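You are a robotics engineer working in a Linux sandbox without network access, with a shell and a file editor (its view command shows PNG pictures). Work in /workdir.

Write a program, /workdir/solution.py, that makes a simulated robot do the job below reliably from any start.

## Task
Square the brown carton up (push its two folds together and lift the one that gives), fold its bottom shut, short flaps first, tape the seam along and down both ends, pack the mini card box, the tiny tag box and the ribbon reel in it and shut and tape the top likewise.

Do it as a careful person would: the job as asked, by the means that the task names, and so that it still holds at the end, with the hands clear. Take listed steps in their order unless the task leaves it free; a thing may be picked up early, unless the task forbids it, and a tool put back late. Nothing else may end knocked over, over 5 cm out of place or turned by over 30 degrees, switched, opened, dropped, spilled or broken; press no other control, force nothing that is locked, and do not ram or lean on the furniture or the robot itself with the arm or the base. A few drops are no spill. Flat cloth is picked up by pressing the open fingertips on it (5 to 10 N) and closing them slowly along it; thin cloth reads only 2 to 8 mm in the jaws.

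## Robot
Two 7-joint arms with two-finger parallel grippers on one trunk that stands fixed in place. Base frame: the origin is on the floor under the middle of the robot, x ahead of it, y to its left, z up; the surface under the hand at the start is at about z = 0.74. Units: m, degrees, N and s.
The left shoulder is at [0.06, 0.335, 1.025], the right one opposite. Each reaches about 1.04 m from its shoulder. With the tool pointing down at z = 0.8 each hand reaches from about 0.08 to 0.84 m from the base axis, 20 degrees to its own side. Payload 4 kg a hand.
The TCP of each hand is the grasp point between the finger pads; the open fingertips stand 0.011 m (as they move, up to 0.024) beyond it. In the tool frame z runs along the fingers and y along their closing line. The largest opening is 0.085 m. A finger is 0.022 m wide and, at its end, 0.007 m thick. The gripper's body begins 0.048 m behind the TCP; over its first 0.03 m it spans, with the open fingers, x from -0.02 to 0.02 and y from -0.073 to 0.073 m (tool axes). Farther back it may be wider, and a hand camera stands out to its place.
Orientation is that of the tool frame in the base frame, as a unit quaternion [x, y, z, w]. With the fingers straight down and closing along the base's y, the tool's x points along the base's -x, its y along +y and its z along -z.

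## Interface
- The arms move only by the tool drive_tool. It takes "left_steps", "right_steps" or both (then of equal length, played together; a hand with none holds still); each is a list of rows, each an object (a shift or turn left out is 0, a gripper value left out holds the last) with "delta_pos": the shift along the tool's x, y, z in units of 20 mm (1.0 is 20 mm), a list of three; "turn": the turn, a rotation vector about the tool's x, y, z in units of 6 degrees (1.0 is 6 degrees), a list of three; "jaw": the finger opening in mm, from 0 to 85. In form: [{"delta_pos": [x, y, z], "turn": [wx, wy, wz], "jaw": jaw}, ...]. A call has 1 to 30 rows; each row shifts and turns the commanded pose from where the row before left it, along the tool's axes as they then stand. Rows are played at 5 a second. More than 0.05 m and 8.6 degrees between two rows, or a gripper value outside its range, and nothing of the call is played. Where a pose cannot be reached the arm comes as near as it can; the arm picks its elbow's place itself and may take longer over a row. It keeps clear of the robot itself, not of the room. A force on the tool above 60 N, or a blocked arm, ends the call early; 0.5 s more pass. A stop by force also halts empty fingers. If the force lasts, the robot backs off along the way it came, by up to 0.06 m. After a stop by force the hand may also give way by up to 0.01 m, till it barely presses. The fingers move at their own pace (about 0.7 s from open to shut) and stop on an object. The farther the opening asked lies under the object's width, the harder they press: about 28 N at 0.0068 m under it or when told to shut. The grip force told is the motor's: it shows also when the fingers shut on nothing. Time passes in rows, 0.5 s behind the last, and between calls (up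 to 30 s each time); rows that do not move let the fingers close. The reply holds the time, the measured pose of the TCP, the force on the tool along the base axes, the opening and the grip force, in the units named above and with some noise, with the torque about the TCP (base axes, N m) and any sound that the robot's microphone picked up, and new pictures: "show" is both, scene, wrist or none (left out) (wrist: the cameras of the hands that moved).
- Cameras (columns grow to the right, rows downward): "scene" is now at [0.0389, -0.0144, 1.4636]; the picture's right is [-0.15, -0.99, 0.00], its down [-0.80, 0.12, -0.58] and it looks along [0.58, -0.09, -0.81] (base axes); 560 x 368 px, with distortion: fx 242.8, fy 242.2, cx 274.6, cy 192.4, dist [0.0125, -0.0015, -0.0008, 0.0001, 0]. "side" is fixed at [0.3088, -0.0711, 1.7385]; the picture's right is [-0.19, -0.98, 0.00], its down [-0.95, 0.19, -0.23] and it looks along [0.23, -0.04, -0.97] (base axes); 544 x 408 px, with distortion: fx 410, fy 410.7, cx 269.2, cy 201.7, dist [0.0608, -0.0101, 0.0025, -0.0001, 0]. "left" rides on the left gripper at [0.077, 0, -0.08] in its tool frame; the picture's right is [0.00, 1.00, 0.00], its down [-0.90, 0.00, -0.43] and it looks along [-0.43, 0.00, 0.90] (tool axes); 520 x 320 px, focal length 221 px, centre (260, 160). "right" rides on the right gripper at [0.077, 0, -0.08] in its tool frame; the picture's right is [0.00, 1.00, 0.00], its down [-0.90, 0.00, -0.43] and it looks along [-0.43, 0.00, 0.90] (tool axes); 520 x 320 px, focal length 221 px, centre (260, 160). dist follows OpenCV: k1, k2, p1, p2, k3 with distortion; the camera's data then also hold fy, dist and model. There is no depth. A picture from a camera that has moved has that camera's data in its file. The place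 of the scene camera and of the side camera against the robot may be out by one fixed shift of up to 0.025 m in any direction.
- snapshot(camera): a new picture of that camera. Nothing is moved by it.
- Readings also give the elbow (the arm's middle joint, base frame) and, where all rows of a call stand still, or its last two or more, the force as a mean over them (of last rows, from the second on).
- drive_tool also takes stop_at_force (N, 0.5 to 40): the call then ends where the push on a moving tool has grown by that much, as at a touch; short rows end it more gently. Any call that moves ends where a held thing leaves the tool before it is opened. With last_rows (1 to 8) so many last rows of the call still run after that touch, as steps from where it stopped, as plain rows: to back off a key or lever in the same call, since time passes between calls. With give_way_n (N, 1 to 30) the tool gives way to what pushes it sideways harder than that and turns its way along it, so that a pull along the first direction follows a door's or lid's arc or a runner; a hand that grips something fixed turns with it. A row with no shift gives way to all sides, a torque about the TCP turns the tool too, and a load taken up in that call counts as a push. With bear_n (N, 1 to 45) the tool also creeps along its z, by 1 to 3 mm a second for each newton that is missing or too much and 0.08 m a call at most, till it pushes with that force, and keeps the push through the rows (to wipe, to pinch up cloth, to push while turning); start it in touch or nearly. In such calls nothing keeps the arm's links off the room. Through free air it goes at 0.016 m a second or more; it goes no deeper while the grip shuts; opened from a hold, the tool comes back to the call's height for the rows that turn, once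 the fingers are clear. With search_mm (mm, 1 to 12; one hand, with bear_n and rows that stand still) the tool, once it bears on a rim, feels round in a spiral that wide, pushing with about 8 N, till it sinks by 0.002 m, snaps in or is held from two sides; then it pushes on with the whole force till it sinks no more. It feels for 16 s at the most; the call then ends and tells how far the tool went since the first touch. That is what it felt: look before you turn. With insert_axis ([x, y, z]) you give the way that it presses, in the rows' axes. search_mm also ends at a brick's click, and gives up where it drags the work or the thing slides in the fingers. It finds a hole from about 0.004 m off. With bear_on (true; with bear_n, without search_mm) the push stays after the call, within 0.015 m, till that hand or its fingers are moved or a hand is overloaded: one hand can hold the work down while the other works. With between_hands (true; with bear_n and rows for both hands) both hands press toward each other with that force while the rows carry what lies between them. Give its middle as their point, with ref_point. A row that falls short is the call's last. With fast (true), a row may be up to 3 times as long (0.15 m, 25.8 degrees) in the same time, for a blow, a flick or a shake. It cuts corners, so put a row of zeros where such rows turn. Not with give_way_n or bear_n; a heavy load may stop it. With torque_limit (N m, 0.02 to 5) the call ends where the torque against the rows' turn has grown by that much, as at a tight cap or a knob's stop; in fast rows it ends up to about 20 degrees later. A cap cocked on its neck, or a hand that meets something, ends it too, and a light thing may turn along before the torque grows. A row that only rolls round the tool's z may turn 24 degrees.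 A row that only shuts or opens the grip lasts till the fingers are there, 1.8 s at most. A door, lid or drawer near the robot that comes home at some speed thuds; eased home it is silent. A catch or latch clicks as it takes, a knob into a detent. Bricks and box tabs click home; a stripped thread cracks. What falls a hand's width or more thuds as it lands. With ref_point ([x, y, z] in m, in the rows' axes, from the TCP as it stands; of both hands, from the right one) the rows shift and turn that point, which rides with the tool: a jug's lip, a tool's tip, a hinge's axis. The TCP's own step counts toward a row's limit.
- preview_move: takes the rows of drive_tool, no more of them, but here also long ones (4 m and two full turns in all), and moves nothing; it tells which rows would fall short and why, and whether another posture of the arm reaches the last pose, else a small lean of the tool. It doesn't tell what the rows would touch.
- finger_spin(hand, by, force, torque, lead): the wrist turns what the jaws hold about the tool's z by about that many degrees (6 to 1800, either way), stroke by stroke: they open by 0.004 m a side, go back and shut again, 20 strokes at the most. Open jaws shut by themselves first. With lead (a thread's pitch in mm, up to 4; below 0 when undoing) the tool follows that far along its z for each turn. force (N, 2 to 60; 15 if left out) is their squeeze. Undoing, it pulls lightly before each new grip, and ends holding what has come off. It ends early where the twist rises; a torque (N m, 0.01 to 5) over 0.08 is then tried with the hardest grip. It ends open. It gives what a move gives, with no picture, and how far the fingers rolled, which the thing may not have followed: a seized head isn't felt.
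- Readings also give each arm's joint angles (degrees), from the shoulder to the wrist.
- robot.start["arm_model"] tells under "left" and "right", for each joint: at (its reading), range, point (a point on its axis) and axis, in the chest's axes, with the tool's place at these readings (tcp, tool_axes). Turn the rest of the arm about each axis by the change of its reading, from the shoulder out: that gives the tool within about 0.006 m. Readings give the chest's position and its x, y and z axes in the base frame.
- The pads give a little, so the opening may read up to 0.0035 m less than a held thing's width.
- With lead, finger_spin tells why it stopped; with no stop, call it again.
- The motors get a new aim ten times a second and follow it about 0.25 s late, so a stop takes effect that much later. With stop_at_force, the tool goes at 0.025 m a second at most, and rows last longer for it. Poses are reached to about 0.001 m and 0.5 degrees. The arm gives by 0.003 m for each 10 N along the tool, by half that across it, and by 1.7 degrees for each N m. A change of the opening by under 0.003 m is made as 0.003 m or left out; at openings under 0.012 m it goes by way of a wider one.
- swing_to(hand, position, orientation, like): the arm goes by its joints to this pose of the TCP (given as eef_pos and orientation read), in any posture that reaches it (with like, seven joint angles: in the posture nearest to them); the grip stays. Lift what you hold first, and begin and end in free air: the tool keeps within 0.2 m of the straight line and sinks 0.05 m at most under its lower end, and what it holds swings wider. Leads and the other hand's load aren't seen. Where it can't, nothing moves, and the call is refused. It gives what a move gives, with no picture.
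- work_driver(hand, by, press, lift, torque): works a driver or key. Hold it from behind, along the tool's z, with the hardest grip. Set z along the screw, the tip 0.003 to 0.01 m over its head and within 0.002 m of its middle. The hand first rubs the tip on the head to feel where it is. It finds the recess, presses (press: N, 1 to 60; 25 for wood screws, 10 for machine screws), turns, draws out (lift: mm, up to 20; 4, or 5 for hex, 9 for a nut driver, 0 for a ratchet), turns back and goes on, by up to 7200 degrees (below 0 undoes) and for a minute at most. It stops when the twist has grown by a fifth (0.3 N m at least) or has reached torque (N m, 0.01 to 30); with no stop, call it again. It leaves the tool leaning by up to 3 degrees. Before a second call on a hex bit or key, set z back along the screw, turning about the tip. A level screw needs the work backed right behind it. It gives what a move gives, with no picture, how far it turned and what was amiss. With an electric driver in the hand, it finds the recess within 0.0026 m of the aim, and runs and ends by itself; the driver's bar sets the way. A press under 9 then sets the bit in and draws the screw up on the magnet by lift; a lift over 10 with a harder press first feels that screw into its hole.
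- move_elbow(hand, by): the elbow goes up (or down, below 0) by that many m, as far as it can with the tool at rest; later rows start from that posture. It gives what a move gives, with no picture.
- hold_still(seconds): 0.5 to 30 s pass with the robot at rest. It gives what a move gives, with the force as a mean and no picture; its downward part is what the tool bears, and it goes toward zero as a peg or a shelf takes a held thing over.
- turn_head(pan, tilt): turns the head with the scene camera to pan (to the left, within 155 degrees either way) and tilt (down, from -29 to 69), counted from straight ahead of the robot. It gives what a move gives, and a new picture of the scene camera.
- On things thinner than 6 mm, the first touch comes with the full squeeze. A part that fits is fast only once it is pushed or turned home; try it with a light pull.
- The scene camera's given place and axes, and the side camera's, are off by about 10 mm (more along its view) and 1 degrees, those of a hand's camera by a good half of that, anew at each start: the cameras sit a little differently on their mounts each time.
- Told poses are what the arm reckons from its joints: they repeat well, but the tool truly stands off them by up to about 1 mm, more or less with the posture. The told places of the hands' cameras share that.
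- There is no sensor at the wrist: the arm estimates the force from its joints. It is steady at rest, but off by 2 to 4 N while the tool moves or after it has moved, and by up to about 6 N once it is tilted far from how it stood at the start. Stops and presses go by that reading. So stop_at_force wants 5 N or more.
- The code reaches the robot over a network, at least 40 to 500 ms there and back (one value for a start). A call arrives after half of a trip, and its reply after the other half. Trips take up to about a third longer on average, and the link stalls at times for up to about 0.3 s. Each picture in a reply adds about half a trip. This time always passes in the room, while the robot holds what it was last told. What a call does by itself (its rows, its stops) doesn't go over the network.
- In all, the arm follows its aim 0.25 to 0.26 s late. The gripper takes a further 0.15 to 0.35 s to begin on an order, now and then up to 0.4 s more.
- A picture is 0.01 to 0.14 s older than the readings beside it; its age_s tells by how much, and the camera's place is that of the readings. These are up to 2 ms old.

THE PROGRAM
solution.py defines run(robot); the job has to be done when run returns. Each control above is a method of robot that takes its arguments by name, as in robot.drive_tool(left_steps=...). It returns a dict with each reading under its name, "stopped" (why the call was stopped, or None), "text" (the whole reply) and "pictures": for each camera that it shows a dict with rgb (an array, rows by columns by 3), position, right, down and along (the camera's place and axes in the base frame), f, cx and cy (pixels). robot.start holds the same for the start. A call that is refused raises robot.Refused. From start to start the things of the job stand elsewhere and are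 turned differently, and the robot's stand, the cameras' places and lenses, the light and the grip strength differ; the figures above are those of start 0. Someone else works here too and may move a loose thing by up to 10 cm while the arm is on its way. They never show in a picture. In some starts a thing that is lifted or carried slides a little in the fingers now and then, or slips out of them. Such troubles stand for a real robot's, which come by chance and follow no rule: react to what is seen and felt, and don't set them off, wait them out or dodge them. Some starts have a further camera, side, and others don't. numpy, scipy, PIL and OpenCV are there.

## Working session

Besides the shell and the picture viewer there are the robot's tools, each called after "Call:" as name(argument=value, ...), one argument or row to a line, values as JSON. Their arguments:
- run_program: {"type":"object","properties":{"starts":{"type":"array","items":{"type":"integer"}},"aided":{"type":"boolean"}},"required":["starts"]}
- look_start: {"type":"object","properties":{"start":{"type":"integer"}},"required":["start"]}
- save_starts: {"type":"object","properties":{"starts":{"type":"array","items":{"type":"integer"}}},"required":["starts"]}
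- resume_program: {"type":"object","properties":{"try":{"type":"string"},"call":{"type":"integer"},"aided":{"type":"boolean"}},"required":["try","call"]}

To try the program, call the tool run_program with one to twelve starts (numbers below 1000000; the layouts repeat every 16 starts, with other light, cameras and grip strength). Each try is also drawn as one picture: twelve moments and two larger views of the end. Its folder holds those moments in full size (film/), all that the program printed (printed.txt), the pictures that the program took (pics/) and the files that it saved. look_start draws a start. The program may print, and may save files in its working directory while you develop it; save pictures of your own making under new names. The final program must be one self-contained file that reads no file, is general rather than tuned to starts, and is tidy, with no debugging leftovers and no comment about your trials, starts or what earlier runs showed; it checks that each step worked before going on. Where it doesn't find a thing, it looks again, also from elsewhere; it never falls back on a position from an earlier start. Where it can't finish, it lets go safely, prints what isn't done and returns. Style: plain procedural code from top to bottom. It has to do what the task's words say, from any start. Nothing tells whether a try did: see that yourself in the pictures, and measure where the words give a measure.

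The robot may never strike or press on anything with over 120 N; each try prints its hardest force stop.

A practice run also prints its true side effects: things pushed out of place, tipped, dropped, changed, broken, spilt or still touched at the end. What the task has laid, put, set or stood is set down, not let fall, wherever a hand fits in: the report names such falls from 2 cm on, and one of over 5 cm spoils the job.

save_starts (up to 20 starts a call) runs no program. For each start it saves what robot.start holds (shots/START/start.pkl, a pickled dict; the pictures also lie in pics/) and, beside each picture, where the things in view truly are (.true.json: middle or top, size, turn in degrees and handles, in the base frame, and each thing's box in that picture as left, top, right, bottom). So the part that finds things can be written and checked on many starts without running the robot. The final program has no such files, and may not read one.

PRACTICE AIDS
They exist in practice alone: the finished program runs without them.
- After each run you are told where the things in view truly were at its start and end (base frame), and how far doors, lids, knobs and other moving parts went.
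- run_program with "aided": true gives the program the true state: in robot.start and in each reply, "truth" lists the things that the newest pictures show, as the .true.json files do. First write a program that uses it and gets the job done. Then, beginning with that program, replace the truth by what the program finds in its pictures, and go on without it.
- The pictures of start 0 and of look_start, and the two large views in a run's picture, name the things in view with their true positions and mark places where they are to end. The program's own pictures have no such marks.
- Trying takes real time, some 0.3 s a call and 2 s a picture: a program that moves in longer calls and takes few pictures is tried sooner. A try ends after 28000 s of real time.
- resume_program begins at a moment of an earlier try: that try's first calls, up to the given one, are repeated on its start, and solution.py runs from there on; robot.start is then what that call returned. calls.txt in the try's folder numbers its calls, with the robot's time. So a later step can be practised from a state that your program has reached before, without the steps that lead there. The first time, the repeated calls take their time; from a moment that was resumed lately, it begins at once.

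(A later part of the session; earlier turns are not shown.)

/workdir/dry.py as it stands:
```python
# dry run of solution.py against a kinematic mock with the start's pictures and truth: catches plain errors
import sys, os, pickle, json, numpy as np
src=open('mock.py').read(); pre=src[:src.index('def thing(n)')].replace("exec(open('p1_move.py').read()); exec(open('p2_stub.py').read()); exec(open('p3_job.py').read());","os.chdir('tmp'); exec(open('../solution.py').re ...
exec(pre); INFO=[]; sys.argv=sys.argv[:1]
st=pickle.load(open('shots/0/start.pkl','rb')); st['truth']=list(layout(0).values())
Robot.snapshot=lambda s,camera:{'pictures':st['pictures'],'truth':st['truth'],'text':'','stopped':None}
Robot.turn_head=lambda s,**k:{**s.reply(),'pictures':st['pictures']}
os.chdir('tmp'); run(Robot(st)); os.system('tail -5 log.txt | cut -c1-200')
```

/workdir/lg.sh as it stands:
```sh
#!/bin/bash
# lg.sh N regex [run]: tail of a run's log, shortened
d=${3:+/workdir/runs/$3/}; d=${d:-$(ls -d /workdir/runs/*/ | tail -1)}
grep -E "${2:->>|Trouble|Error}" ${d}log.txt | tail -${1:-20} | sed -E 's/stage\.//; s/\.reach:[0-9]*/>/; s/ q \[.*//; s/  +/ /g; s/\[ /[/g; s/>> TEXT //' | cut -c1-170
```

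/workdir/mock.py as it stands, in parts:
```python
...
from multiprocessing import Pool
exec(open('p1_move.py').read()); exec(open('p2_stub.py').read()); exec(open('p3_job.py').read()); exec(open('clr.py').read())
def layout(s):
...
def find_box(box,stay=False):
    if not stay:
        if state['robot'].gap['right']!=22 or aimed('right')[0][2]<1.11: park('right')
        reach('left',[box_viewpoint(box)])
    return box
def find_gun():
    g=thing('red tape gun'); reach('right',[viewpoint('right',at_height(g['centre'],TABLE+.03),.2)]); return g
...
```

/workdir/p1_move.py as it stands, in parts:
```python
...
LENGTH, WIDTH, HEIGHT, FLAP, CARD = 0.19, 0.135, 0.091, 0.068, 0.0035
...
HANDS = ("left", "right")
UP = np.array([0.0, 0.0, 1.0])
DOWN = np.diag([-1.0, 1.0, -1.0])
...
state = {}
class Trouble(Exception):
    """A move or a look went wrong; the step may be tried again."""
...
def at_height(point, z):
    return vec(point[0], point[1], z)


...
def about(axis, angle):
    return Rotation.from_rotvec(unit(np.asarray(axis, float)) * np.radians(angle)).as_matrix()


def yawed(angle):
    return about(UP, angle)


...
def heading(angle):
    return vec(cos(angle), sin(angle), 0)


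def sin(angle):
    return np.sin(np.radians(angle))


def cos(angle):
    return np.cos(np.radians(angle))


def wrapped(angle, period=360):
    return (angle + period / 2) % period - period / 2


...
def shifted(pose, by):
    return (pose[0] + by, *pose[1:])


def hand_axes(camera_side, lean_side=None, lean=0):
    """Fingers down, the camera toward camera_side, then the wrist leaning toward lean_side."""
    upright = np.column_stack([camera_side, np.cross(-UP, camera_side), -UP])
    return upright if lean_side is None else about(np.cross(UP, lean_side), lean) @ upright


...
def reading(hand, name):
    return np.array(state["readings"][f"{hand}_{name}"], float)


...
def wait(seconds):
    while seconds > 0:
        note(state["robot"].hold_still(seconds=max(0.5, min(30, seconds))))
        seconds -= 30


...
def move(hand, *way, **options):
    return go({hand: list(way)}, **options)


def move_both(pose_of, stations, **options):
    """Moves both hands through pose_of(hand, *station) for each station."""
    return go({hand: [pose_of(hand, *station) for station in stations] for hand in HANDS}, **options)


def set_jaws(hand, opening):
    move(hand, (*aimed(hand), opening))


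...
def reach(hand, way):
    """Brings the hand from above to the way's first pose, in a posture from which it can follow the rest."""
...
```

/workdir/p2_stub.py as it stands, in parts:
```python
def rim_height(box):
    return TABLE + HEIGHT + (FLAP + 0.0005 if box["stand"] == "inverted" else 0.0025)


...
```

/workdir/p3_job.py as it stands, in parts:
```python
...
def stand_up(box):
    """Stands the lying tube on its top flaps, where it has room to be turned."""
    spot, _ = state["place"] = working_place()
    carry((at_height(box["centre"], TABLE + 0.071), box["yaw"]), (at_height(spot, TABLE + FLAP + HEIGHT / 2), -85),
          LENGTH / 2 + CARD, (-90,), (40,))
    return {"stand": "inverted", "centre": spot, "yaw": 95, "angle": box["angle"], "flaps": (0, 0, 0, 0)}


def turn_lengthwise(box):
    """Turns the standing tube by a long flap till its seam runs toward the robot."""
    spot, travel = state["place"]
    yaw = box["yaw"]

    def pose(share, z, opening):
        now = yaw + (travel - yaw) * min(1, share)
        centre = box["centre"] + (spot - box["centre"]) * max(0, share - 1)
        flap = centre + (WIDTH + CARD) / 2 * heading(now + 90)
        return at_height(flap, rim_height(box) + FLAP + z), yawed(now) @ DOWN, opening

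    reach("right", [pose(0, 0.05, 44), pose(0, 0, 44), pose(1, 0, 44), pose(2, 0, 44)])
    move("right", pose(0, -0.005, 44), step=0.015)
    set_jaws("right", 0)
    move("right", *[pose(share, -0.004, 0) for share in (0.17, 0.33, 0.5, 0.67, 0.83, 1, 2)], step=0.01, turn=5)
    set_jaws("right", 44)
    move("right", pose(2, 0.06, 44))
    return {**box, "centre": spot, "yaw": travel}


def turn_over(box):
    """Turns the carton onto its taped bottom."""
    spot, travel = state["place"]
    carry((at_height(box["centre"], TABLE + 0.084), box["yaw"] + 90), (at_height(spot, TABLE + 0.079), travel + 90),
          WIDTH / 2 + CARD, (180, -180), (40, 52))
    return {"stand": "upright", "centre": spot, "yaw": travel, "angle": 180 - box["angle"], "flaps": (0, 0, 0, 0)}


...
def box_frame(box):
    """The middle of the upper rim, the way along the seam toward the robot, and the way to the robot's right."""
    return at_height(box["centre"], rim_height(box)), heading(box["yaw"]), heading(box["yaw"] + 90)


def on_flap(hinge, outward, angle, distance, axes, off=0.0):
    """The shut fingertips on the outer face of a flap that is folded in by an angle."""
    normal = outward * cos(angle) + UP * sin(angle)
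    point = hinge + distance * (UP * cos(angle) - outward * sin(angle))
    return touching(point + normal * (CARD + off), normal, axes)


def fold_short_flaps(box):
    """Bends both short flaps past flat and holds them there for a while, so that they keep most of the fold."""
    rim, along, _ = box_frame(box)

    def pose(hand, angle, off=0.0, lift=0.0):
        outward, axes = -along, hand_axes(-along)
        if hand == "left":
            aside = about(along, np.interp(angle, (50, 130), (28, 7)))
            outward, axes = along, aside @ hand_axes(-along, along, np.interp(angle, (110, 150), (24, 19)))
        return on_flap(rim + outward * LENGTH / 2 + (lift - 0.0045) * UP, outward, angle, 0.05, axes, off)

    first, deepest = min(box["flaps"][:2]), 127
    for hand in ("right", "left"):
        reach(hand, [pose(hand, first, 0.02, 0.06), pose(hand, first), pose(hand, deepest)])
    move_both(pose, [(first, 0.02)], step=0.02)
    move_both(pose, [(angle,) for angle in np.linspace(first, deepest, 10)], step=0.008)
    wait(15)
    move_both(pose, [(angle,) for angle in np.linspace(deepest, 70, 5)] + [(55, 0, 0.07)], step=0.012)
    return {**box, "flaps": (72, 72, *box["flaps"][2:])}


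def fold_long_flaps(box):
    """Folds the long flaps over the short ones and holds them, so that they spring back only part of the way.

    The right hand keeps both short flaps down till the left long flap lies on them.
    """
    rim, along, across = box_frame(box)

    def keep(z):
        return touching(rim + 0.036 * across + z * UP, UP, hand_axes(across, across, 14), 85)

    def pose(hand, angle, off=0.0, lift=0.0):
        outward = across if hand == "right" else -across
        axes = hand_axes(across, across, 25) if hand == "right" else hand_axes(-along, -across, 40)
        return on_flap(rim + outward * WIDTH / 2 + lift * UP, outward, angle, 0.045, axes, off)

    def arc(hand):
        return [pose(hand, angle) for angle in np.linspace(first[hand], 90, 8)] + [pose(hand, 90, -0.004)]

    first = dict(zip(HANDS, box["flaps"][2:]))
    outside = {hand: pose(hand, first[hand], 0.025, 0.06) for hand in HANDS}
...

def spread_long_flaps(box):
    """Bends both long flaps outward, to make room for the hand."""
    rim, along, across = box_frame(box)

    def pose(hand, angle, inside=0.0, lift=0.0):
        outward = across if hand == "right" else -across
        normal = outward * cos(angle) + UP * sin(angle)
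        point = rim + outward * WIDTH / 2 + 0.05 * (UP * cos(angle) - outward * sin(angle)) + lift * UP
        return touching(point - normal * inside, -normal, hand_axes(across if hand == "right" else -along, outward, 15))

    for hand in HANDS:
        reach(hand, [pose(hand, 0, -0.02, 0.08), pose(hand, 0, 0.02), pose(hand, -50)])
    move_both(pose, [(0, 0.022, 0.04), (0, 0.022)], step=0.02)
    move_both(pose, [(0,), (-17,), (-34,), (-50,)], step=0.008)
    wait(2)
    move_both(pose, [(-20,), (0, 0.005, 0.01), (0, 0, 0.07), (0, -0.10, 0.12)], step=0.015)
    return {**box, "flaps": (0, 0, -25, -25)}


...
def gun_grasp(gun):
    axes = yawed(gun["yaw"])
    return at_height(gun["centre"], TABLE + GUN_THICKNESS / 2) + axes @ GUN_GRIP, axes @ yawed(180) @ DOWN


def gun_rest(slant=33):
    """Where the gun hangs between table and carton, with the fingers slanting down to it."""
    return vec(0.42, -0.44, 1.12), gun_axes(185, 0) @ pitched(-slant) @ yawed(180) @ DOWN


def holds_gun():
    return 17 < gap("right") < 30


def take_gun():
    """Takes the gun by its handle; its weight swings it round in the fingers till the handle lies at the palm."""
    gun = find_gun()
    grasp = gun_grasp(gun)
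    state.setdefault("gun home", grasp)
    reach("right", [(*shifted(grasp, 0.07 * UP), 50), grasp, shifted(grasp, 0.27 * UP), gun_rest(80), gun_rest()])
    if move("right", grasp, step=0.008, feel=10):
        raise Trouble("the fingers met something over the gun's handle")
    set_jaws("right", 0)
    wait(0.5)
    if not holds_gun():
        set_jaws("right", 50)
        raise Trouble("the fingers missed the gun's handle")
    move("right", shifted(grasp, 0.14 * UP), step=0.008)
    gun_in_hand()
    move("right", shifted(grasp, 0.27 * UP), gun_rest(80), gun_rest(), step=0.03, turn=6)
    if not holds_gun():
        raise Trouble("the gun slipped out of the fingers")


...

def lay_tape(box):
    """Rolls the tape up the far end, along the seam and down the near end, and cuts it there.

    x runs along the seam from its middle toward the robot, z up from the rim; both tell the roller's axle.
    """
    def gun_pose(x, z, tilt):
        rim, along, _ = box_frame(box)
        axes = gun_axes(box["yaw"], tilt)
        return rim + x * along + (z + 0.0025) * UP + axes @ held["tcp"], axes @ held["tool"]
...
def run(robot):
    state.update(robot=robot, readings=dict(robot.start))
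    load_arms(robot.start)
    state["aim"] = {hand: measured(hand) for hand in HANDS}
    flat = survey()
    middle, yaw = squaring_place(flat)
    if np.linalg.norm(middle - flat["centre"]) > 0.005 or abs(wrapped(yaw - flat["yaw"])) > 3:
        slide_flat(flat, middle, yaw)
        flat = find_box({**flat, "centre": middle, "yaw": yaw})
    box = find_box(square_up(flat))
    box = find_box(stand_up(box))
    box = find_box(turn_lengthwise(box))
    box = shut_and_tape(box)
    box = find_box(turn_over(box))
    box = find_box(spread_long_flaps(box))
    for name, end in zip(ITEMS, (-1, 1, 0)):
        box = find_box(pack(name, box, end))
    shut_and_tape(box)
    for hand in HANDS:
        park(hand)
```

```bash
cd /workdir && python3 - <<'E'
import re
s=open('p3_job.py').read()
def sub(a,b,new):
    global s
    i=s.index(a); j=s.index(b,i); s=s[:i]+new+s[j:]
s=s.replace('"centre": spot, "yaw": 95, "angle"','"centre": spot, "yaw": 275, "angle"')
sub('def turn_lengthwise','def turn_over','''def drag_by_flap(box, stations):
    """Pinches the right long flap of the standing tube and drags it through (middle, yaw) stations."""
    def pose(centre, yaw, z, opening):
        flap = centre + (WIDTH + CARD) / 2 * heading(yaw + 90)
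        return at_height(flap, rim_height(box) + FLAP + z), yawed(yaw) @ DOWN, opening

    start = box["centre"], box["yaw"]
    way = [pose(*station, -0.004, 0) for station in stations]
    reach("right", [pose(*start, 0.05, 44), pose(*start, 0, 44), *way])
    move("right", pose(*start, -0.005, 44), step=0.015)
    set_jaws("right", 0)
    move("right", *way, step=0.01, turn=5)
    set_jaws("right", 44)
    move("right", pose(*stations[-1], 0.06, 44))


def turn_lengthwise(box):
    """Turns the standing tube till its seam runs toward the robot."""
    spot, travel = state["place"]
    yaws = np.linspace(box["yaw"], box["yaw"] + wrapped(travel - box["yaw"]), 6)
    drag_by_flap(box, [(box["centre"], yaw) for yaw in yaws[1:]] + [(spot, travel)])
    return {**box, "centre": spot, "yaw": travel}


def true_up(box):
    """Takes the shear out of the standing tube; the table holds one long wall back while the other is drawn along."""
    shift = -1.2 * WIDTH * cos(box["angle"]) * heading(box["yaw"])
    drag_by_flap(box, [(box["centre"] + shift, box["yaw"])])
    return {**box, "centre": box["centre"] + shift / 2, "angle": 90}


''')
sub('def fold_short_flaps','def spread_long_flaps','''def fold_short_flaps(box):
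    """Bends both short flaps past flat and holds them there till they keep the fold.

    Over the packed things they can't go as deep, and are held the longer.
    """
    rim, along, _ = box_frame(box)

    def pose(hand, angle, off=0.0, lift=0.0):
        outward, axes = -along, hand_axes(-along)
        if hand == "left":
            aside = about(along, np.interp(angle, (50, 130, 150), (28, 7, 2)))
            outward, axes = along, aside @ hand_axes(-along, along, np.interp(angle, (110, 150), (24, 19)))
        return on_flap(rim + outward * LENGTH / 2 + (lift - 0.0045) * UP, outward, angle, 0.05, axes, off)

    first = min(box["flaps"][:2])
    deepest, seconds = (150, 20) if box["stand"] == "inverted" else (135, 120)
    for hand in ("right", "left"):
        reach(hand, [pose(hand, first, 0.02, 0.06), pose(hand, first), pose(hand, deepest)])
    move_both(pose, [(first, 0.02)], step=0.02)
    move_both(pose, [(angle,) for angle in np.linspace(first, deepest, 11)], step=0.008)
    wait(seconds)
    move_both(pose, [(angle,) for angle in np.linspace(deepest, 80, 5)] + [(60, 0, 0.07)], step=0.012)
    return {**box, "flaps": (88, 88, *box["flaps"][2:])}


def fold_long_flaps(box):
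    """Folds both long flaps flat and holds them, so that they spring back only part of the way."""
    rim, along, across = box_frame(box)

    def pose(hand, angle, off=0.0, lift=0.0):
        outward = across if hand == "right" else -across
        axes = hand_axes(across, across, 25) if hand == "right" else hand_axes(-along, -across, 40)
        return on_flap(rim + outward * WIDTH / 2 + lift * UP, outward, angle, 0.045, axes, off)

    first = min(box["flaps"][2:])
    for hand in HANDS:
        reach(hand, [pose(hand, first, 0.025, 0.06), pose(hand, first), pose(hand, 90)])
    move_both(pose, [(first, 0.02)], step=0.02)
    if move_both(pose, [(angle,) for angle in np.linspace(first, 88, 8)], step=0.007, feel=25):
        move_both(pose, [(first, 0.025, 0.06)], step=0.015)
        raise Trouble("the long flaps jam on the short ones")
    move_both(pose, [(90, -0.004)], step=0.004)
    wait(25)
    move_both(pose, [(75,), (60,), (45,), (30, 0.03, 0.03), (0, 0.08, 0.08)], step=0.015)
    return {**box, "flaps": (88, 88, 52, 52)}


''')
sub('def take_gun','def lay_tape','''def gun_rising(grasp):
    """The way along which the gun turns in the fingers, by its weight, while its nose stays on the table."""
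    return [shifted(grasp[:2], 0.203 * (sin(droop) * UP + (1 - cos(droop)) * grasp[1][:, 0])) for droop in (11, 22, 34)]


def take_gun():
    """Takes the gun by its handle and lets it sink to a slant in the fingers, where they hold it best against twist."""
    grasp = gun_grasp(find_gun())
    state.setdefault("gun home", grasp)
    rising = gun_rising(grasp)
    away = [shifted(rising[-1], 0.15 * UP), gun_rest(80), gun_rest()]
    reach("right", [(*shifted(grasp, 0.07 * UP), 50), grasp, *rising, *away])
    if move("right", grasp, step=0.008, feel=10):
        raise Trouble("the fingers met something over the gun's handle")
    set_jaws("right", 19)
    wait(0.5)
    if reading("right", "gripper_force") < 3:
        set_jaws("right", 50)
        raise Trouble("the fingers missed the gun's handle")
    move("right", *rising, step=0.008)
    set_jaws("right", 0)
    wait(0.5)
    move("right", *away, step=0.03, turn=6)
    if not holds_gun():
        raise Trouble("the gun slipped out of the fingers")


def put_gun_back():
    grasp = state["gun home"]
    rising = gun_rising(grasp)
    move("right", gun_rest(), gun_rest(80), shifted(rising[-1], 0.15 * UP), shifted(rising[-1], 0.04 * UP), step=0.03, turn=6)
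    move("right", *rising[::-1], shifted(grasp, 0.002 * UP), step=0.008)
    set_jaws("right", 50)
    move("right", shifted(grasp, 0.12 * UP))


''')
s=s.replace('''    box = find_box(turn_lengthwise(box))
''','''    box = find_box(turn_lengthwise(box))
    for _ in range(2):
        if abs(box["angle"] - 90) > 4:
            box = find_box(true_up(box))
''')
open('p3_job.py','w').write(s)
E
cat mk_all.sh; bash mk_all.sh 2>&1 | tail -20 | cut -c1-220
```

```text
python3 mock.py 2>&1 | grep -v '^(' | sed -E 's/fold_short_flaps=-[0-9]*\(cam.cam\)//; s/_flaps//g; s/fold_//g; s/[a-z_.]*=[2-4][0-9]\([a-z/]*\) ?//g; s/spread_long=1[0-9].knuck.cam.//; s/long=1[0-9].knuck.cam.//; s/sq .*B/B/; s/[a-z_.]*:[lr]=[67].q.. ?//g' | tr -s ' \n' | paste - - - | cut -c1-330
0 t=375 BLE the fingers missed the gun's handle in ['shut_and_tape', 'take_gun']	 low: 	 near: long=19(tip/tip) | 11 swings
2 t=373 BLE the fingers missed the gun's handle in ['shut_and_tape', 'take_gun']	 low: 	 near: long=19(tip/tip) | 12 swings
6 t=412 BLE the fingers missed the gun's handle in ['shut_and_tape', 'take_gun']	 low: 	 near: long=19(tip/tip) | 14 swings
7 t=376 BLE the fingers missed the gun's handle in ['shut_and_tape', 'take_gun']	 low: 	 near: long=19(tip/tip) | 11 swings
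8 t=374 BLE the fingers missed the gun's handle in ['shut_and_tape', 'take_gun']	 low: 	 near: long=19(tip/tip) | 12 swings
10 t=407 BLE the fingers missed the gun's handle in ['shut_and_tape', 'take_gun']	 low: 	 near: short.reach=18(hand/upper) short.reach.swing=12(cam/upper) long=19(tip/tip) | 13 swings
12 t=420 BLE the fingers missed the gun's handle in ['shut_and_tape', 'take_gun']	 low: 	 near: long=19(tip/tip) | 21 swings
```

```bash
cd /workdir && python3 - <<'E'
s=open('p3_job.py').read()
s=s.replace('''    if reading("right", "gripper_force") < 3:
        set_jaws("right", 50)
        raise Trouble("the fingers missed the gun's handle")
''','')
s=s.replace('''    wait(0.5)
    move("right", *away, step=0.03, turn=6)
    if not holds_gun():
        raise Trouble("the gun slipped out of the fingers")
''','''    wait(0.5)
    check_gun()
    move("right", *away, step=0.03, turn=6)
    check_gun()
''')
s=s.replace('''def gun_rising(''','''def check_gun():
    if not holds_gun():
        raise Trouble("the gun isn't in the fingers")


def gun_rising(''')
open('p3_job.py','w').write(s)
E
bash mk_all.sh 2>&1 | tail -20 | cut -c1-260; ./mk.sh p1_move.py p2_stub.py p3_job.py devlog.py devtruth.py; python3 dry.py | tail -3
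```

```text
0 t=1009 B [ 0.49 -0.21] 204	 low: reach:l=0(q5) turn_over.carry:l=4(q5) turn_over.carry:l~=-24(q7)	 near: long=19(tip/tip) | 31 swings
2 t=1009 B [ 0.48 -0.18] 208	 low: 	 near: long=19(tip/tip) | 32 swings
6 t=1037 B [ 0.5 -0.21] 204	 low: reach:l=0(q5) turn_over.carry:l=5(q5) turn_over.carry:l~=-24(q7)	 near: long=19(tip/tip) | 33 swings
7 t=1016 B [ 0.45 -0.12] 216	 low: turn_over.carry.reach:r=3(q6) turn_over.carry:l~=-37(q5)	 near: long=19(tip/tip) | 28 swings
8 t=1031 B [ 0.47 -0.14] 214	 low: turn_over.carry:l=4(q4)	 near: long=19(tip/tip) | 36 swings
10 t=1025 B [ 0.45 -0.19] 212	 low: turn_over.carry.reach:r=1(q6) turn_over.carry:l~=-25(q6)	 near: short.reach=18(hand/upper) short.reach.swing=12(cam/upper) long=19(tip/tip) | 27 swings
12 t=1043 B [ 0.49 -0.21] 204	 low: reach:l=0(q5) turn_over.carry:l=4(q5) turn_over.carry:l~=-24(q7)	 near: long=19(tip/tip) | 40 swings
Trouble: stand

>> END real 2 s card [0.633, 0.079, 0.756] y9 t0 | tag [0.503, 0.1, 0.754] y144 t0 | reel [0.764, 0.078, 0.753] y-167 t0 | tape [0.538, -0.52, 0.769] y5 t0 
```

Call:
run_program(
  starts=[101,103,106],
  aided=true,
)

```text
start 101: the program ran to its end; ended at 1112 s after 354 calls; force stops 0; side effects: none; picture: runs/043_start101/film.png
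truly, at the start (base frame, m): brown carton middle [0.559, -0.2, 0.742], turned -96.0 degrees; mini card box middle [0.574, 0.035, 0.756], turned 119.0 degrees; brown carton inside top [0.519, -0.195, 0.811], turned -96.0 degrees; tiny tag box middle [0.694, 0.056, 0.754], turned -52.0 degrees; ribbon reel middle [0.376, -0.049, 0.753], turned -87.0 degrees; brown carton back bottom flap middle [0.465, -0.325, 0.75], turned to 0.0 degrees (shut 90.0, open 0.0); brown carton back wall middle [0.545, -0.334, 0.75], turned to 178.0 degrees (shut 90.0, open 0.0); brown carton front bottom flap middle [0.479, -0.191, 0.742], turned to 0.0 degrees (shut 90.0, open 0.0); brown carton left bottom flap middle [0.486, -0.164, 0.748], turned to 0.0 degrees (shut 90.0, open 0.0); brown carton back top flap middle [0.624, -0.342, 0.75], turned to 0.0 degrees (shut 90.0, open 0.0); red tape gun middle [0.552, -0.499, 0.769], turned -16.0 degrees; brown carton left wall middle [0.562, -0.172, 0.748], turned to 2.0 degrees (shut 90.0, open 0.0); brown carton front top flap middle [0.638, -0.208, 0.742], turned to 0.0 degrees (shut 90.0, open 0.0); brown carton left top flap middle [0.637, -0.18, 0.748], turned to 0.0 degrees (shut 90.0, open 0.0)
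truly, at the end (base frame, m): brown carton middle [0.466, -0.144, 0.787], turned 26.0 degrees; mini card box middle [0.55, -0.19, 0.763], turned 115.0 degrees; brown carton inside top [0.496, -0.206, 0.748], turned 26.0 degrees; tiny tag box middle [0.449, -0.241, 0.761], turned -65.0 degrees; ribbon reel middle [0.499, -0.215, 0.757], turned -20.0 degrees; brown carton back top flap middle [0.527, -0.267, 0.867], turned to 3.1 degrees (shut 90.0, open 0.0); brown carton front top flap middle [0.466, -0.145, 0.868], turned to 0.6 degrees (shut 90.0, open 0.0); brown carton back wall middle [0.528, -0.268, 0.787], turned to 90.7 degrees (shut 90.0, open 0.0); brown carton left top flap middle [0.439, -0.234, 0.838], turned to 74.7 degrees (shut 90.0, open 0.0); brown carton right top flap middle [0.553, -0.179, 0.836], turned to 79.3 degrees (shut 90.0, open 0.0); brown carton back bottom flap middle [0.512, -0.237, 0.742], turned to 90.0 degrees (shut 90.0, open 0.0); brown carton front bottom flap middle [0.481, -0.175, 0.742], turned to 90.0 degrees (shut 90.0, open 0.0); brown carton left wall middle [0.41, -0.249, 0.787], turned to 89.3 degrees (shut 90.0, open 0.0); brown carton right wall middle [0.584, -0.164, 0.787], turned to 89.3 degrees (shut 90.0, open 0.0); brown carton right bottom flap middle [0.553, -0.179, 0.745], turned to 89.7 degrees (shut 90.0, open 0.0); brown carton left bottom flap middle [0.44, -0.233, 0.745], turned to 89.7 degrees (shut 90.0, open 0.0)
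truly, parts that move: brown carton back bottom flap turns from 90 (shut) to 0 (open) degrees: 0 at the start, -3.5 to 90.4 on the way, 90 at the end; brown carton back wall turns from 90 (shut) to 0 (open) degrees: 178 at the start, 47.3 to 178 on the way, 90.7 at the end; brown carton front bottom flap turns from 90 (shut) to 0 (open) degrees: 0 at the start, -1.5 to 90.4 on the way, 90 at the end; brown carton left bottom flap turns from 90 (shut) to 0 (open) degrees: 0 at the start, 0 to 138.2 on the way, 89.7 at the end; brown carton back top flap turns from 90 (shut) to 0 (open) degrees: 0 at the start, -50.7 to 13.7 on the way, 3.1 at the end; brown carton left wall turns from 90 (shut) to 0 (open) degrees: 2 at the start, 2 to 132.7 on the way, 89.3 at the end; brown carton front top flap turns from 90 (shut) to 0 (open) degrees: 0 at the start, -44.6 to 9.4 on the way, 0.6 at the end; brown carton left top flap turns from 90 (shut) to 0 (open) degrees: 0 at the start, 0 to 124.4 on the way, 74.7 at the end

start 103: the program ran to its end; ended at 474 s after 129 calls; force stops 0; side effects: none; picture: runs/043_start103/film.png
truly, at the start (base frame, m): brown carton middle [0.41, -0.111, 0.742], turned -85.0 degrees; mini card box middle [0.454, 0.067, 0.756], turned 16.0 degrees; brown carton inside top [0.371, -0.114, 0.811], turned -85.0 degrees; tiny tag box middle [0.328, 0.102, 0.754], turned 166.0 degrees; ribbon reel middle [0.526, 0.162, 0.753], turned -142.0 degrees; brown carton back top flap middle [0.503, -0.237, 0.75], turned to 0.0 degrees (shut 90.0, open 0.0); brown carton back wall middle [0.423, -0.245, 0.75], turned to 178.0 degrees (shut 90.0, open 0.0); red tape gun middle [0.411, -0.478, 0.769], turned -19.0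 degrees; brown carton back bottom flap middle [0.344, -0.252, 0.75], turned to 0.0 degrees (shut 90.0, open 0.0); brown carton front top flap middle [0.49, -0.103, 0.742], turned to 0.0 degrees (shut 90.0, open 0.0); carton leaflet middle [0.699, -0.041, 0.873], turned -94.0 degrees; brown carton left top flap middle [0.484, -0.076, 0.748], turned to 0.0 degrees (shut 90.0, open 0.0); brown carton left wall middle [0.408, -0.083, 0.748], turned to 2.0 degrees (shut 90.0, open 0.0); brown carton front bottom flap middle [0.331, -0.118, 0.742], turned to 0.0 degrees (shut 90.0, open 0.0); brown carton left bottom flap middle [0.332, -0.09, 0.748], turned to 0.0 degrees (shut 90.0, open 0.0)
truly, at the end (base frame, m): brown carton middle [0.42, -0.056, 0.854], turned -149.0 degrees; mini card box middle [0.454, 0.067, 0.756], turned 16.0 degrees; brown carton inside top [0.455, -0.116, 0.894], turned -149.0 degrees; tiny tag box middle [0.328, 0.102, 0.754], turned 166.0 degrees; ribbon reel middle [0.526, 0.162, 0.753], turned -142.0 degrees; brown carton front bottom flap middle [0.434, -0.08, 0.921], turned to 52.4 degrees (shut 90.0, open 0.0); brown carton left bottom flap middle [0.508, -0.084, 0.897], turned to 87.6 degrees (shut 90.0, open 0.0); brown carton back bottom flap middle [0.475, -0.153, 0.92], turned to 53.1 degrees (shut 90.0, open 0.0); brown carton right bottom flap middle [0.401, -0.149, 0.897], turned to 88.3 degrees (shut 90.0, open 0.0); brown carton left wall middle [0.538, -0.067, 0.854], turned to 88.9 degrees (shut 90.0, open 0.0); brown carton right wall middle [0.371, -0.166, 0.854], turned to 88.9 degrees (shut 90.0, open 0.0); brown carton back wall middle [0.489, -0.177, 0.854], turned to 91.1 degrees (shut 90.0, open 0.0); brown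 carton front top flap middle [0.421, -0.057, 0.774], turned to 1.4 degrees (shut 90.0, open 0.0); brown carton left top flap middle [0.538, -0.067, 0.778], turned to -0.0 degrees (shut 90.0, open 0.0); red tape gun middle [0.32, -0.51, 0.769], turned -10.0 degrees; brown carton right top flap middle [0.371, -0.166, 0.778], turned to 0.0 degrees (shut 90.0, open 0.0)
truly, parts that move: brown carton back top flap turns from 90 (shut) to 0 (open) degrees: 0 at the start, -0.1 to 1.1 on the way, 0.3 at the end; brown carton back wall turns from 90 (shut) to 0 (open) degrees: 178 at the start, 47.1 to 178 on the way, 91.1 at the end; brown carton back bottom flap turns from 90 (shut) to 0 (open) degrees: 0 at the start, -3 to 90.2 on the way, 53.1 at the end; brown carton front top flap turns from 90 (shut) to 0 (open) degrees: 0 at the start, 0 to 1.4 on the way, 1.4 at the end; brown carton left top flap turns from 90 (shut) to 0 (open) degrees: 0 at the start, 0 to 0 on the way, -0 at the end; brown carton left wall turns from 90 (shut) to 0 (open) degrees: 2 at the start, 2 to 132.9 on the way, 88.9 at the end; brown carton front bottom flap turns from 90 (shut) to 0 (open) degrees: 0 at the start, -1.5 to 89.2 on the way, 52.4 at the end; brown carton left bottom flap turns from 90 (shut) to 0 (open) degrees: 0 at the start, 0 to 139.3 on the way, 87.6 at the end

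start 106: the program ran to its end; ended at 850 s after 307 calls; force stops 0; side effects: order ribbon is still touched; picture: runs/043_start106/film.png
truly, at the start (base frame, m): brown carton middle [0.35, -0.141, 0.742], turned -105.0 degrees; mini card box middle [0.457, 0.054, 0.756], turned 99.0 degrees; brown carton inside top [0.311, -0.131, 0.811], turned -105.0 degrees; tiny tag box middle [0.327, 0.035, 0.754], turned 113.0 degrees; ribbon reel middle [0.627, 0.103, 0.753], turned 5.0 degrees; red tape gun middle [0.402, -0.506, 0.769], turned 13.0 degrees; brown carton back top flap middle [0.393, -0.291, 0.75], turned to 0.0 degrees (shut 90.0, open 0.0); carton leaflet middle [0.702, -0.2, 0.873], turned -85.0 degrees; brown carton back wall middle [0.316, -0.271, 0.75], turned to 178.0 degrees (shut 90.0, open 0.0); brown carton front top flap middle [0.427, -0.161, 0.742], turned to 0.0 degrees (shut 90.0, open 0.0); brown carton left top flap middle [0.43, -0.133, 0.748], turned to 0.0 degrees (shut 90.0, open 0.0); brown carton back bottom flap middle [0.238, -0.251, 0.75], turned to 0.0 degrees (shut 90.0, open 0.0); brown carton left wall middle [0.357, -0.114, 0.748], turned to 2.0 degrees (shut 90.0, open 0.0); brown carton left bottom flap middle [0.283, -0.095, 0.748], turned to 0.0 degrees (shut 90.0, open 0.0); brown carton front bottom flap middle [0.272, -0.121, 0.742], turned to 0.0 degrees (shut 90.0, open 0.0)
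truly, at the end (base frame, m): brown carton middle [0.419, -0.127, 0.787], turned 32.0 degrees; mini card box middle [0.506, -0.165, 0.763], turned 123.0 degrees; brown carton inside top [0.455, -0.186, 0.748], turned 32.0 degrees; tiny tag box middle [0.415, -0.222, 0.761], turned 122.0 degrees; ribbon reel middle [0.463, -0.191, 0.954], turned -13.0 degrees; brown carton back top flap middle [0.502, -0.257, 0.864], turned to -25.7 degrees (shut 90.0, open 0.0); brown carton front top flap middle [0.412, -0.116, 0.865], turned to -21.5 degrees (shut 90.0, open 0.0); brown carton right top flap middle [0.539, -0.135, 0.864], turned to -0.0 degrees (shut 90.0, open 0.0); brown carton left top flap middle [0.374, -0.236, 0.864], turned to -0.0 degrees (shut 90.0, open 0.0); brown carton back wall middle [0.494, -0.244, 0.787], turned to 91.2 degrees (shut 90.0, open 0.0); brown carton right wall middle [0.539, -0.135, 0.787], turned to 88.8 degrees (shut 90.0, open 0.0); brown carton left wall middle [0.374, -0.236, 0.787], turned to 88.8 degrees (shut 90.0, open 0.0); brown carton back bottom flap middle [0.476, -0.215, 0.742], turned to 90.0 degrees (shut 90.0, open 0.0); brown carton front bottom flap middle [0.437, -0.157, 0.742], turned to 90.3 degrees (shut 90.0, open 0.0); brown carton right bottom flap middle [0.51, -0.153, 0.746], turned to 89.9 degrees (shut 90.0, open 0.0); brown carton left bottom flap middle [0.403, -0.218, 0.746], turned to 89.9 degrees (shut 90.0, open 0.0)
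truly, parts that move: brown carton back top flap turns from 90 (shut) to 0 (open) degrees: 0 at the start, -50.7 to 3 on the way, -25.7 at the end; brown carton back wall turns from 90 (shut) to 0 (open) degrees: 178 at the start, 46 to 178 on the way, 91.2 at the end; brown carton front top flap turns from 90 (shut) to 0 (open) degrees: 0 at the start, -43.7 to 2.3 on the way, -21.5 at the end; brown carton left top flap turns from 90 (shut) to 0 (open) degrees: 0 at the start, 0 to 0 on the way, -0 at the end; brown carton back bottom flap turns from 90 (shut) to 0 (open) degrees: 0 at the start, -3.4 to 90.4 on the way, 90 at the end; brown carton left wall turns from 90 (shut) to 0 (open) degrees: 2 at the start, 2 to 134 on the way, 88.8 at the end; brown carton left bottom flap turns from 90 (shut) to 0 (open) degrees: 0 at the start, 0 to 141.9 on the way, 89.9 at the end; brown carton front bottom flap turns from 90 (shut) to 0 (open) degrees: 0 at the start, -1.5 to 90.4 on the way, 90.3 at the end
```

```bash
cd /workdir; for s in 101 103 106; do echo == $s; ./lg.sh 70 '>> (#.* box|#.* held|press|STOP|ERR|END)|Trouble|snap' 043_start$s | cut -c1-125 | tail -n +4; done
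```

```text
== 101
>> #97 t341 box inverted [0.496 -0.203] z0.854 y276 a82.9 d [-1. 0.] 1 
>> #107 t360 box inverted [0.497 -0.204] z0.854 y204 a83.4 d [-0. -1.] 0 
>> #117 t376 box inverted [0.516 -0.197] z0.854 y204 a83.5 d [11. 3.] 0 
>> #129 t394 box inverted [0.533 -0.192] z0.853 y204 a83.6 d [9. 1.] 0 
>> #141 t422 box inverted [0.497 -0.203] z0.854 y206 a81.6 d [0. 0.] 2 
>> #154 t488 box inverted [0.499 -0.196] z0.854 y201 a87.1 d [1. 7.] -5 lb=84 rb=87
>> #168 t550 box inverted [0.499 -0.196] z0.854 y199 a88.5 d [0. -0.] -2 bb=53 fb=52 lb=88 rb=88
>> #183 t580 box inverted [0.499 -0.196] z0.854 y199 a88.5 d [0. 0.] 0 bb=53 fb=52 lb=88 rb=88
>> #189 t593 box inverted [0.499 -0.196] z0.854 y199 a88.5 d [-0. 0.] 0 bb=90 fb=90 lb=90 rb=90
>> #190 held [-0.0621 -0.0165 -0.0051] rot [-1.1 35.4 0.4] roller [0.386 -0.441 0.916]
>> press (1, 0) 0.018 5.745180182146007
>> press (0, -1) 0.004 5.211992066237352
>> press (0, -1) 0.005241335390234761 5.8311753694538355
>> press (0, -1) 0.006322141775931915 5.932729085189899
>> #206 held [-0.0612 -0.0165 -0.0051] rot [0.6 34.4 -0.2] roller [0.39 -0.235 0.912]
>> press (-1, 0) 0.011 1.79712585007771
>> press (-1, 0) 0.015 4.524060338507998
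>> press (-1, 0) 0.017384754763869657 5.354703449959782
heard: snap
>> #228 t683 box inverted [0.505 -0.194] z0.854 y200 a88.8 d [6. 2.] 1 bb=90 fb=90 lb=90 rb=90
>> #247 t749 box upright [0.496 -0.202] z0.788 y203 a91.2 d [-1. 1.] -1 bb=90 fb=90 lb=90 rb=90
>> #264 t798 box upright [0.494 -0.199] z0.788 y203 a91.2 d [-2. 3.] 0 bb=90 bt=-26 fb=90 ft=-22 lb=90 rb=90
>> #276 t819 box upright [0.494 -0.199] z0.788 y203 a91.2 d [0. 0.] 0 bb=90 bt=-26 fb=90 ft=-22 lb=90 rb=90
>> #287 t839 box upright [0.494 -0.199] z0.788 y203 a91.2 d [0. -0.] 0 bb=90 bt=-26 fb=90 ft=-22 lb=90 rb=90
>> #298 t862 box upright [0.494 -0.199] z0.788 y203 a91.2 d [0. 0.] 0 bb=90 bt=-26 fb=90 ft=-22 lb=90 rb=90
>> #308 t882 box upright [0.494 -0.199] z0.788 y203 a91.2 d [0. 0.] 0 bb=90 bt=-26 fb=90 ft=-22 lb=90 rb=90
>> #320 t905 box upright [0.494 -0.199] z0.788 y203 a91.2 d [0. 0.] 0 bb=90 bt=-26 fb=90 ft=-22 lb=90 rb=90
>> STOPPED stopped in row 19 (left hand): the force on the tool changed by as much as was asked; the commanded pose now lies 
>> #331 t924 box upright [0.495 -0.2 ] z0.788 y203 a91.2 d [1. -1.] 0 bb=90 bt=-26 fb=90 ft=-22 lb=90 rb=90
>> #348 t1093 box upright [0.496 -0.204] z0.788 y206 a91.3 d [0. -3.] 3 bb=90 bt=-26 fb=90 ft=-22 lb=90 lt=75 rb=90 rt=79
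>> STOPPED stopped in row 11 (left hand): the force on the tool changed by as much as was asked; the commanded pose now lies 
>> ERROR Traceback (most recent call last):
 raise Trouble("the long flaps jam on the short ones")
<run_path>.Trouble: the long flaps jam on the short ones
>> END real 1820 s card [0.55, -0.19, 0.763] y115 t0 | tag [0.449, -0.241, 0.761] y-65 t0 | reel [0.499, -0.215, 0.757] y-20 
== 103
>> #89 t310 box inverted [0.456 -0.125] z0.854 y216 a87.8 d [1. -1.] 0 
>> #104 t381 box inverted [0.455 -0.118] z0.854 y211 a87.9 d [-1. 7.] -5 lb=84 rb=88
>> #118 t445 box inverted [0.455 -0.116] z0.854 y211 a88.9 d [0. 2.] 0 bb=53 fb=52 lb=88 rb=88
>> ERROR Traceback (most recent call last):
 raise Trouble("the gun isn't in the fingers")
<run_path>.Trouble: the gun isn't in the fingers
>> END real 740 s card [0.454, 0.067, 0.756] y16 t0 | tag [0.328, 0.102, 0.754] y166 t0 | reel [0.526, 0.162, 0.753] y-142 t0
== 106
>> #95 t319 box inverted [0.456 -0.191] z0.854 y276 a84.4 d [-1. -0.] 1 
>> #105 t336 box inverted [0.458 -0.192] z0.854 y212 a85.0 d [0. -0.] 0 
>> #115 t351 box inverted [0.469 -0.185] z0.854 y212 a85.2 d [5. 3.] 0 
>> #125 t368 box inverted [0.481 -0.178] z0.854 y212 a85.2 d [6. 3.] 0 
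>> #138 t397 box inverted [0.456 -0.191] z0.854 y213 a84.8 d [-1. 0.] 1 
>> #151 t461 box inverted [0.454 -0.185] z0.854 y208 a87.6 d [-2. 6.] -5 lb=86 rb=85
>> #162 t512 box inverted [0.453 -0.183] z0.854 y207 a88.6 d [-1. 2.] -1 bb=53 fb=52 ft=2 lb=88 rb=88
>> #175 t540 box inverted [0.453 -0.183] z0.854 y207 a88.6 d [0. 0.] 0 bb=53 fb=52 ft=2 lb=88 rb=88
>> #181 t553 box inverted [0.454 -0.184] z0.854 y207 a88.6 d [1. -1.] 0 bb=90 fb=90 lb=90 rb=90
>> #182 held [-0.0627 -0.0174 -0.0038] rot [0.1 35.4 0.6] roller [0.389 -0.44 0.915]
>> press (1, 0) 0.018 5.555677381617778
>> press (0, -1) 0.004 2.6265455237514947
>> press (0, -1) 0.005911636345694056 3.7497756441748895
>> press (0, -1) 0.0075320648823894555 3.557569546451368
>> #197 held [-0.0622 -0.0171 -0.0037] rot [-0.8 34.6 0.4] roller [0.352 -0.241 0.911]
>> press (-1, 0) 0.011 8.436148052532111
>> press (-1, 0) 0.00866326959177159 6.71590899198014
heard: snap
>> #217 t637 box inverted [0.448 -0.186] z0.854 y208 a88.8 d [-6. -1.] 1 bb=90 fb=90 lb=90 rb=90
>> #237 t707 box upright [0.458 -0.189] z0.788 y212 a91.2 d [1. 2.] 0 bb=90 fb=90 lb=90 rb=90
>> #249 t740 box upright [0.457 -0.185] z0.788 y212 a91.2 d [-1. 4.] 0 bb=90 bt=-26 fb=90 ft=-22 lb=90 rb=90
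>> #260 t760 box upright [0.457 -0.185] z0.788 y212 a91.2 d [0. 0.] 0 bb=90 bt=-26 fb=90 ft=-22 lb=90 rb=90
>> #272 t782 box upright [0.457 -0.185] z0.788 y212 a91.2 d [0. 0.] 0 bb=90 bt=-26 fb=90 ft=-22 lb=90 rb=90
>> #283 t801 box upright [0.457 -0.185] z0.788 y212 a91.2 d [0. 0.] 0 bb=90 bt=-26 fb=90 ft=-22 lb=90 rb=90
>> #293 t820 box upright [0.457 -0.185] z0.788 y212 a91.2 d [0. 0.] 0 bb=90 bt=-26 fb=90 ft=-22 lb=90 rb=90
>> #304 t840 box upright [0.457 -0.185] z0.788 y212 a91.2 d [0. 0.] 0 bb=90 bt=-26 fb=90 ft=-22 lb=90 rb=90
>> STOPPED stopped in row 17 (left hand): the force on the tool changed by as much as was asked; the commanded pose now lies 
>> ERROR Traceback (most recent call last):
 raise Trouble(f"the {name} met something on its way into the carton")
<run_path>.Trouble: the ribbon reel met something on its way into the carton
>> END real 1443 s card [0.506, -0.165, 0.763] y123 t0 | tag [0.415, -0.222, 0.761] y122 t0 | reel [0.463, -0.191, 0.954] y-1
```

```bash
cd /workdir && python3 dv.py 043_start101 | tr '\n' ';' | cut -c1-900; echo; ./lg.sh 45 'lay_tape|heard' 043_start106 | cut -c1-135
```

```text
0:survey#6s 1:calib#9l 2:calib#13l 3:calib#17l 4:calib#20r 5:calib#22r 6:calib#24r 7:box#30sl 8:box#45sl 9:box#80sl 10:box#97sl 11:box#107sl 12:box#117sl 13:box#129sl 14:box#141sl 15:box#154sl 16:box#168sl 17:gun#170r 18:box#183sl 19:box#189sl 20:held#190r 21:far#202l 22:held#206r 23:box#228sl 24:box#247sl 25:box#264sl 26:item#266l 27:item#268l 28:box#276sl 29:box#287sl 30:item#289l 31:item#291l 32:box#298sl 33:box#308sl 34:item#310l 35:item#312l 36:box#320sl 37:box#331sl 38:box#348sl;

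 #176 swing lay_tape> left [61. 33. -15. 59. 30. 79. -68.] [62. 33. -13. 59. 29. 79. -67.]
 #177 t549 lay_tape> l [0.392 -0.216 1.014] e [0 -1 0] 0.2 F [3 -1 0] T [0.1 0.6 0.2] g56.1
 #178 t551 .lay_tape:817 l [0.392 -0.216 0.974] e [0 0 0] 0.2 F [0 -2 0] T [0.3 0.2 0.4] g56.1
 #179 t553 .lay_tape:818 l [0.392 -0.217 0.923] e [0 -2 10] 0.7 F [1 0 12] T [0.1 0.3 0.2] g56.7
 #183 t559 .lay_tape:822 r [0.597 -0.108 1.046] e [0 -1 -1] 0.3 F [-3 -2 -4] T [-0.1 -0.3 -0.3] g22.0
 #184 t561 .lay_tape:823 r [0.574 -0.121 1.048] e [4 0 1] 2.6 F [4 3 -6] T [0.5 -1.2 -0.1] g22.0
 #185 t566 .lay_tape:824 r [0.532 -0.142 1.125] e [0 -1 0] 0.2 F [-1 -1 -5] T [-0. 0.1 -0.1] g22.0
heard: rip, rip, rip
 #186 t567 .lay_tape:826 r [0.533 -0.141 1.118] e [0 -1 1] 0.6 F [1 -2 -2] T [0.1 -0.3 0. ] g22.0
 #187 t568 .lay_tape:826 r [0.533 -0.142 1.116] e [1 -2 1] 1.1 F [0 0 -1] T [0. -0.8 -0.1] g22.0
 #188 t569 .lay_tape:826 r [0.533 -0.142 1.114] e [1 -1 1] 1.4 F [0 0 -2] T [0.1 -0.8 -0.1] g22.0
 #189 t571 .lay_tape:827 r [0.481 -0.166 1.117] e [0 0 6] 0.5 F [1 -1 11] T [-0. -0. 0.] g22.0
heard: rip
 #191 t577 .lay_tape:829 l [0.48 -0.098 0.938] e [0 0 0] 0.2 F [2 -1 1] T [0.2 0.3 0.1] g0.0
 #192 t579 .lay_tape:830 l [0.481 -0.1 0.922] e [1 -2 10] 1.0 F [0 0 15] T [0. 0.3 0.3] g0.0
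 #194 t582 .lay_tape:832 r [0.398 -0.21 1.117] e [3 0 6] 0.2 F [2 -1 12] T [0.1 0.1 0.1] g22.0
heard: rip, rip
 #195 t586 .lay_tape:833 l [0.506 -0.147 0.921] e [2 -2 12] 1.1 F [1 0 14] T [0. 0.2 0.2] g0.0
 #196 t592 .lay_tape:835 r [0.214 -0.303 1.053] e [1 0 0] 0.7 F [-2 -2 -5] T [-0.2 0.1 0.1] g22.0
 #198 t594 .lay_tape:838 r [0.212 -0.303 1.037] e [0 0 0] 0.2 F [-1 -2 -4] T [-0.3 0.1 0.3] g22.0
 #199 t595 .lay_tape:839 r [0.225 -0.297 1.037] e [-3 -1 0] 2.2 F [-10 -7 -4] T [-0.9 1. 0.1] g22.3
heard: rip
 #200 t596 .lay_tape:839 r [0.224 -0.298 1.037] e [-2 -1 0] 2.1 F [-6 -5 -5] T [-0.7 1. 0.2] g22.3
 #201 t599 .lay_tape:840 r [0.224 -0.298 0.982] e [-2 -1 1] 2.0 F [-10 -6 -4] T [-0.8 0.9 0.1] g22.3
heard: rip, rip
 #202 t601 .lay_tape:843 r [0.244 -0.287 1.003] e [-1 0 0] 1.2 F [-5 -4 -7] T [-0.3 0.6 -0.1] g22.3
 #203 t603 .lay_tape:843 r [0.263 -0.277 1.021] e [-2 -1 1] 1.2 F [-11 -7 -2] T [-0.5 0.5 -0.3] g22.3
heard: snap
 #204 t605 .lay_tape:846 r [0.23 -0.294 1.019] e [0 0 0] 0.2 F [0 0 -5] T [-0.1 0.1 0.2] g22.3
 #205 t609 .lay_tape:847 r [0.421 -0.441 1.12 ] e [1 -1 -1] 0.3 F [-3 -2 -4] T [-0.2 -0.2 -0.1] g22.3
 #206 t611 .lay_tape:848 l [0.458 -0.057 1.023] e [0 -1 0] 0.2 F [0 0 1] T [-0.1 0.1 0.2] g0.0
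```

```bash
cd /workdir && python3 dv.py 043_start101 2 1.4 23l 23s@150,60,400,260 21l 38l
```

```text
(no output)
```

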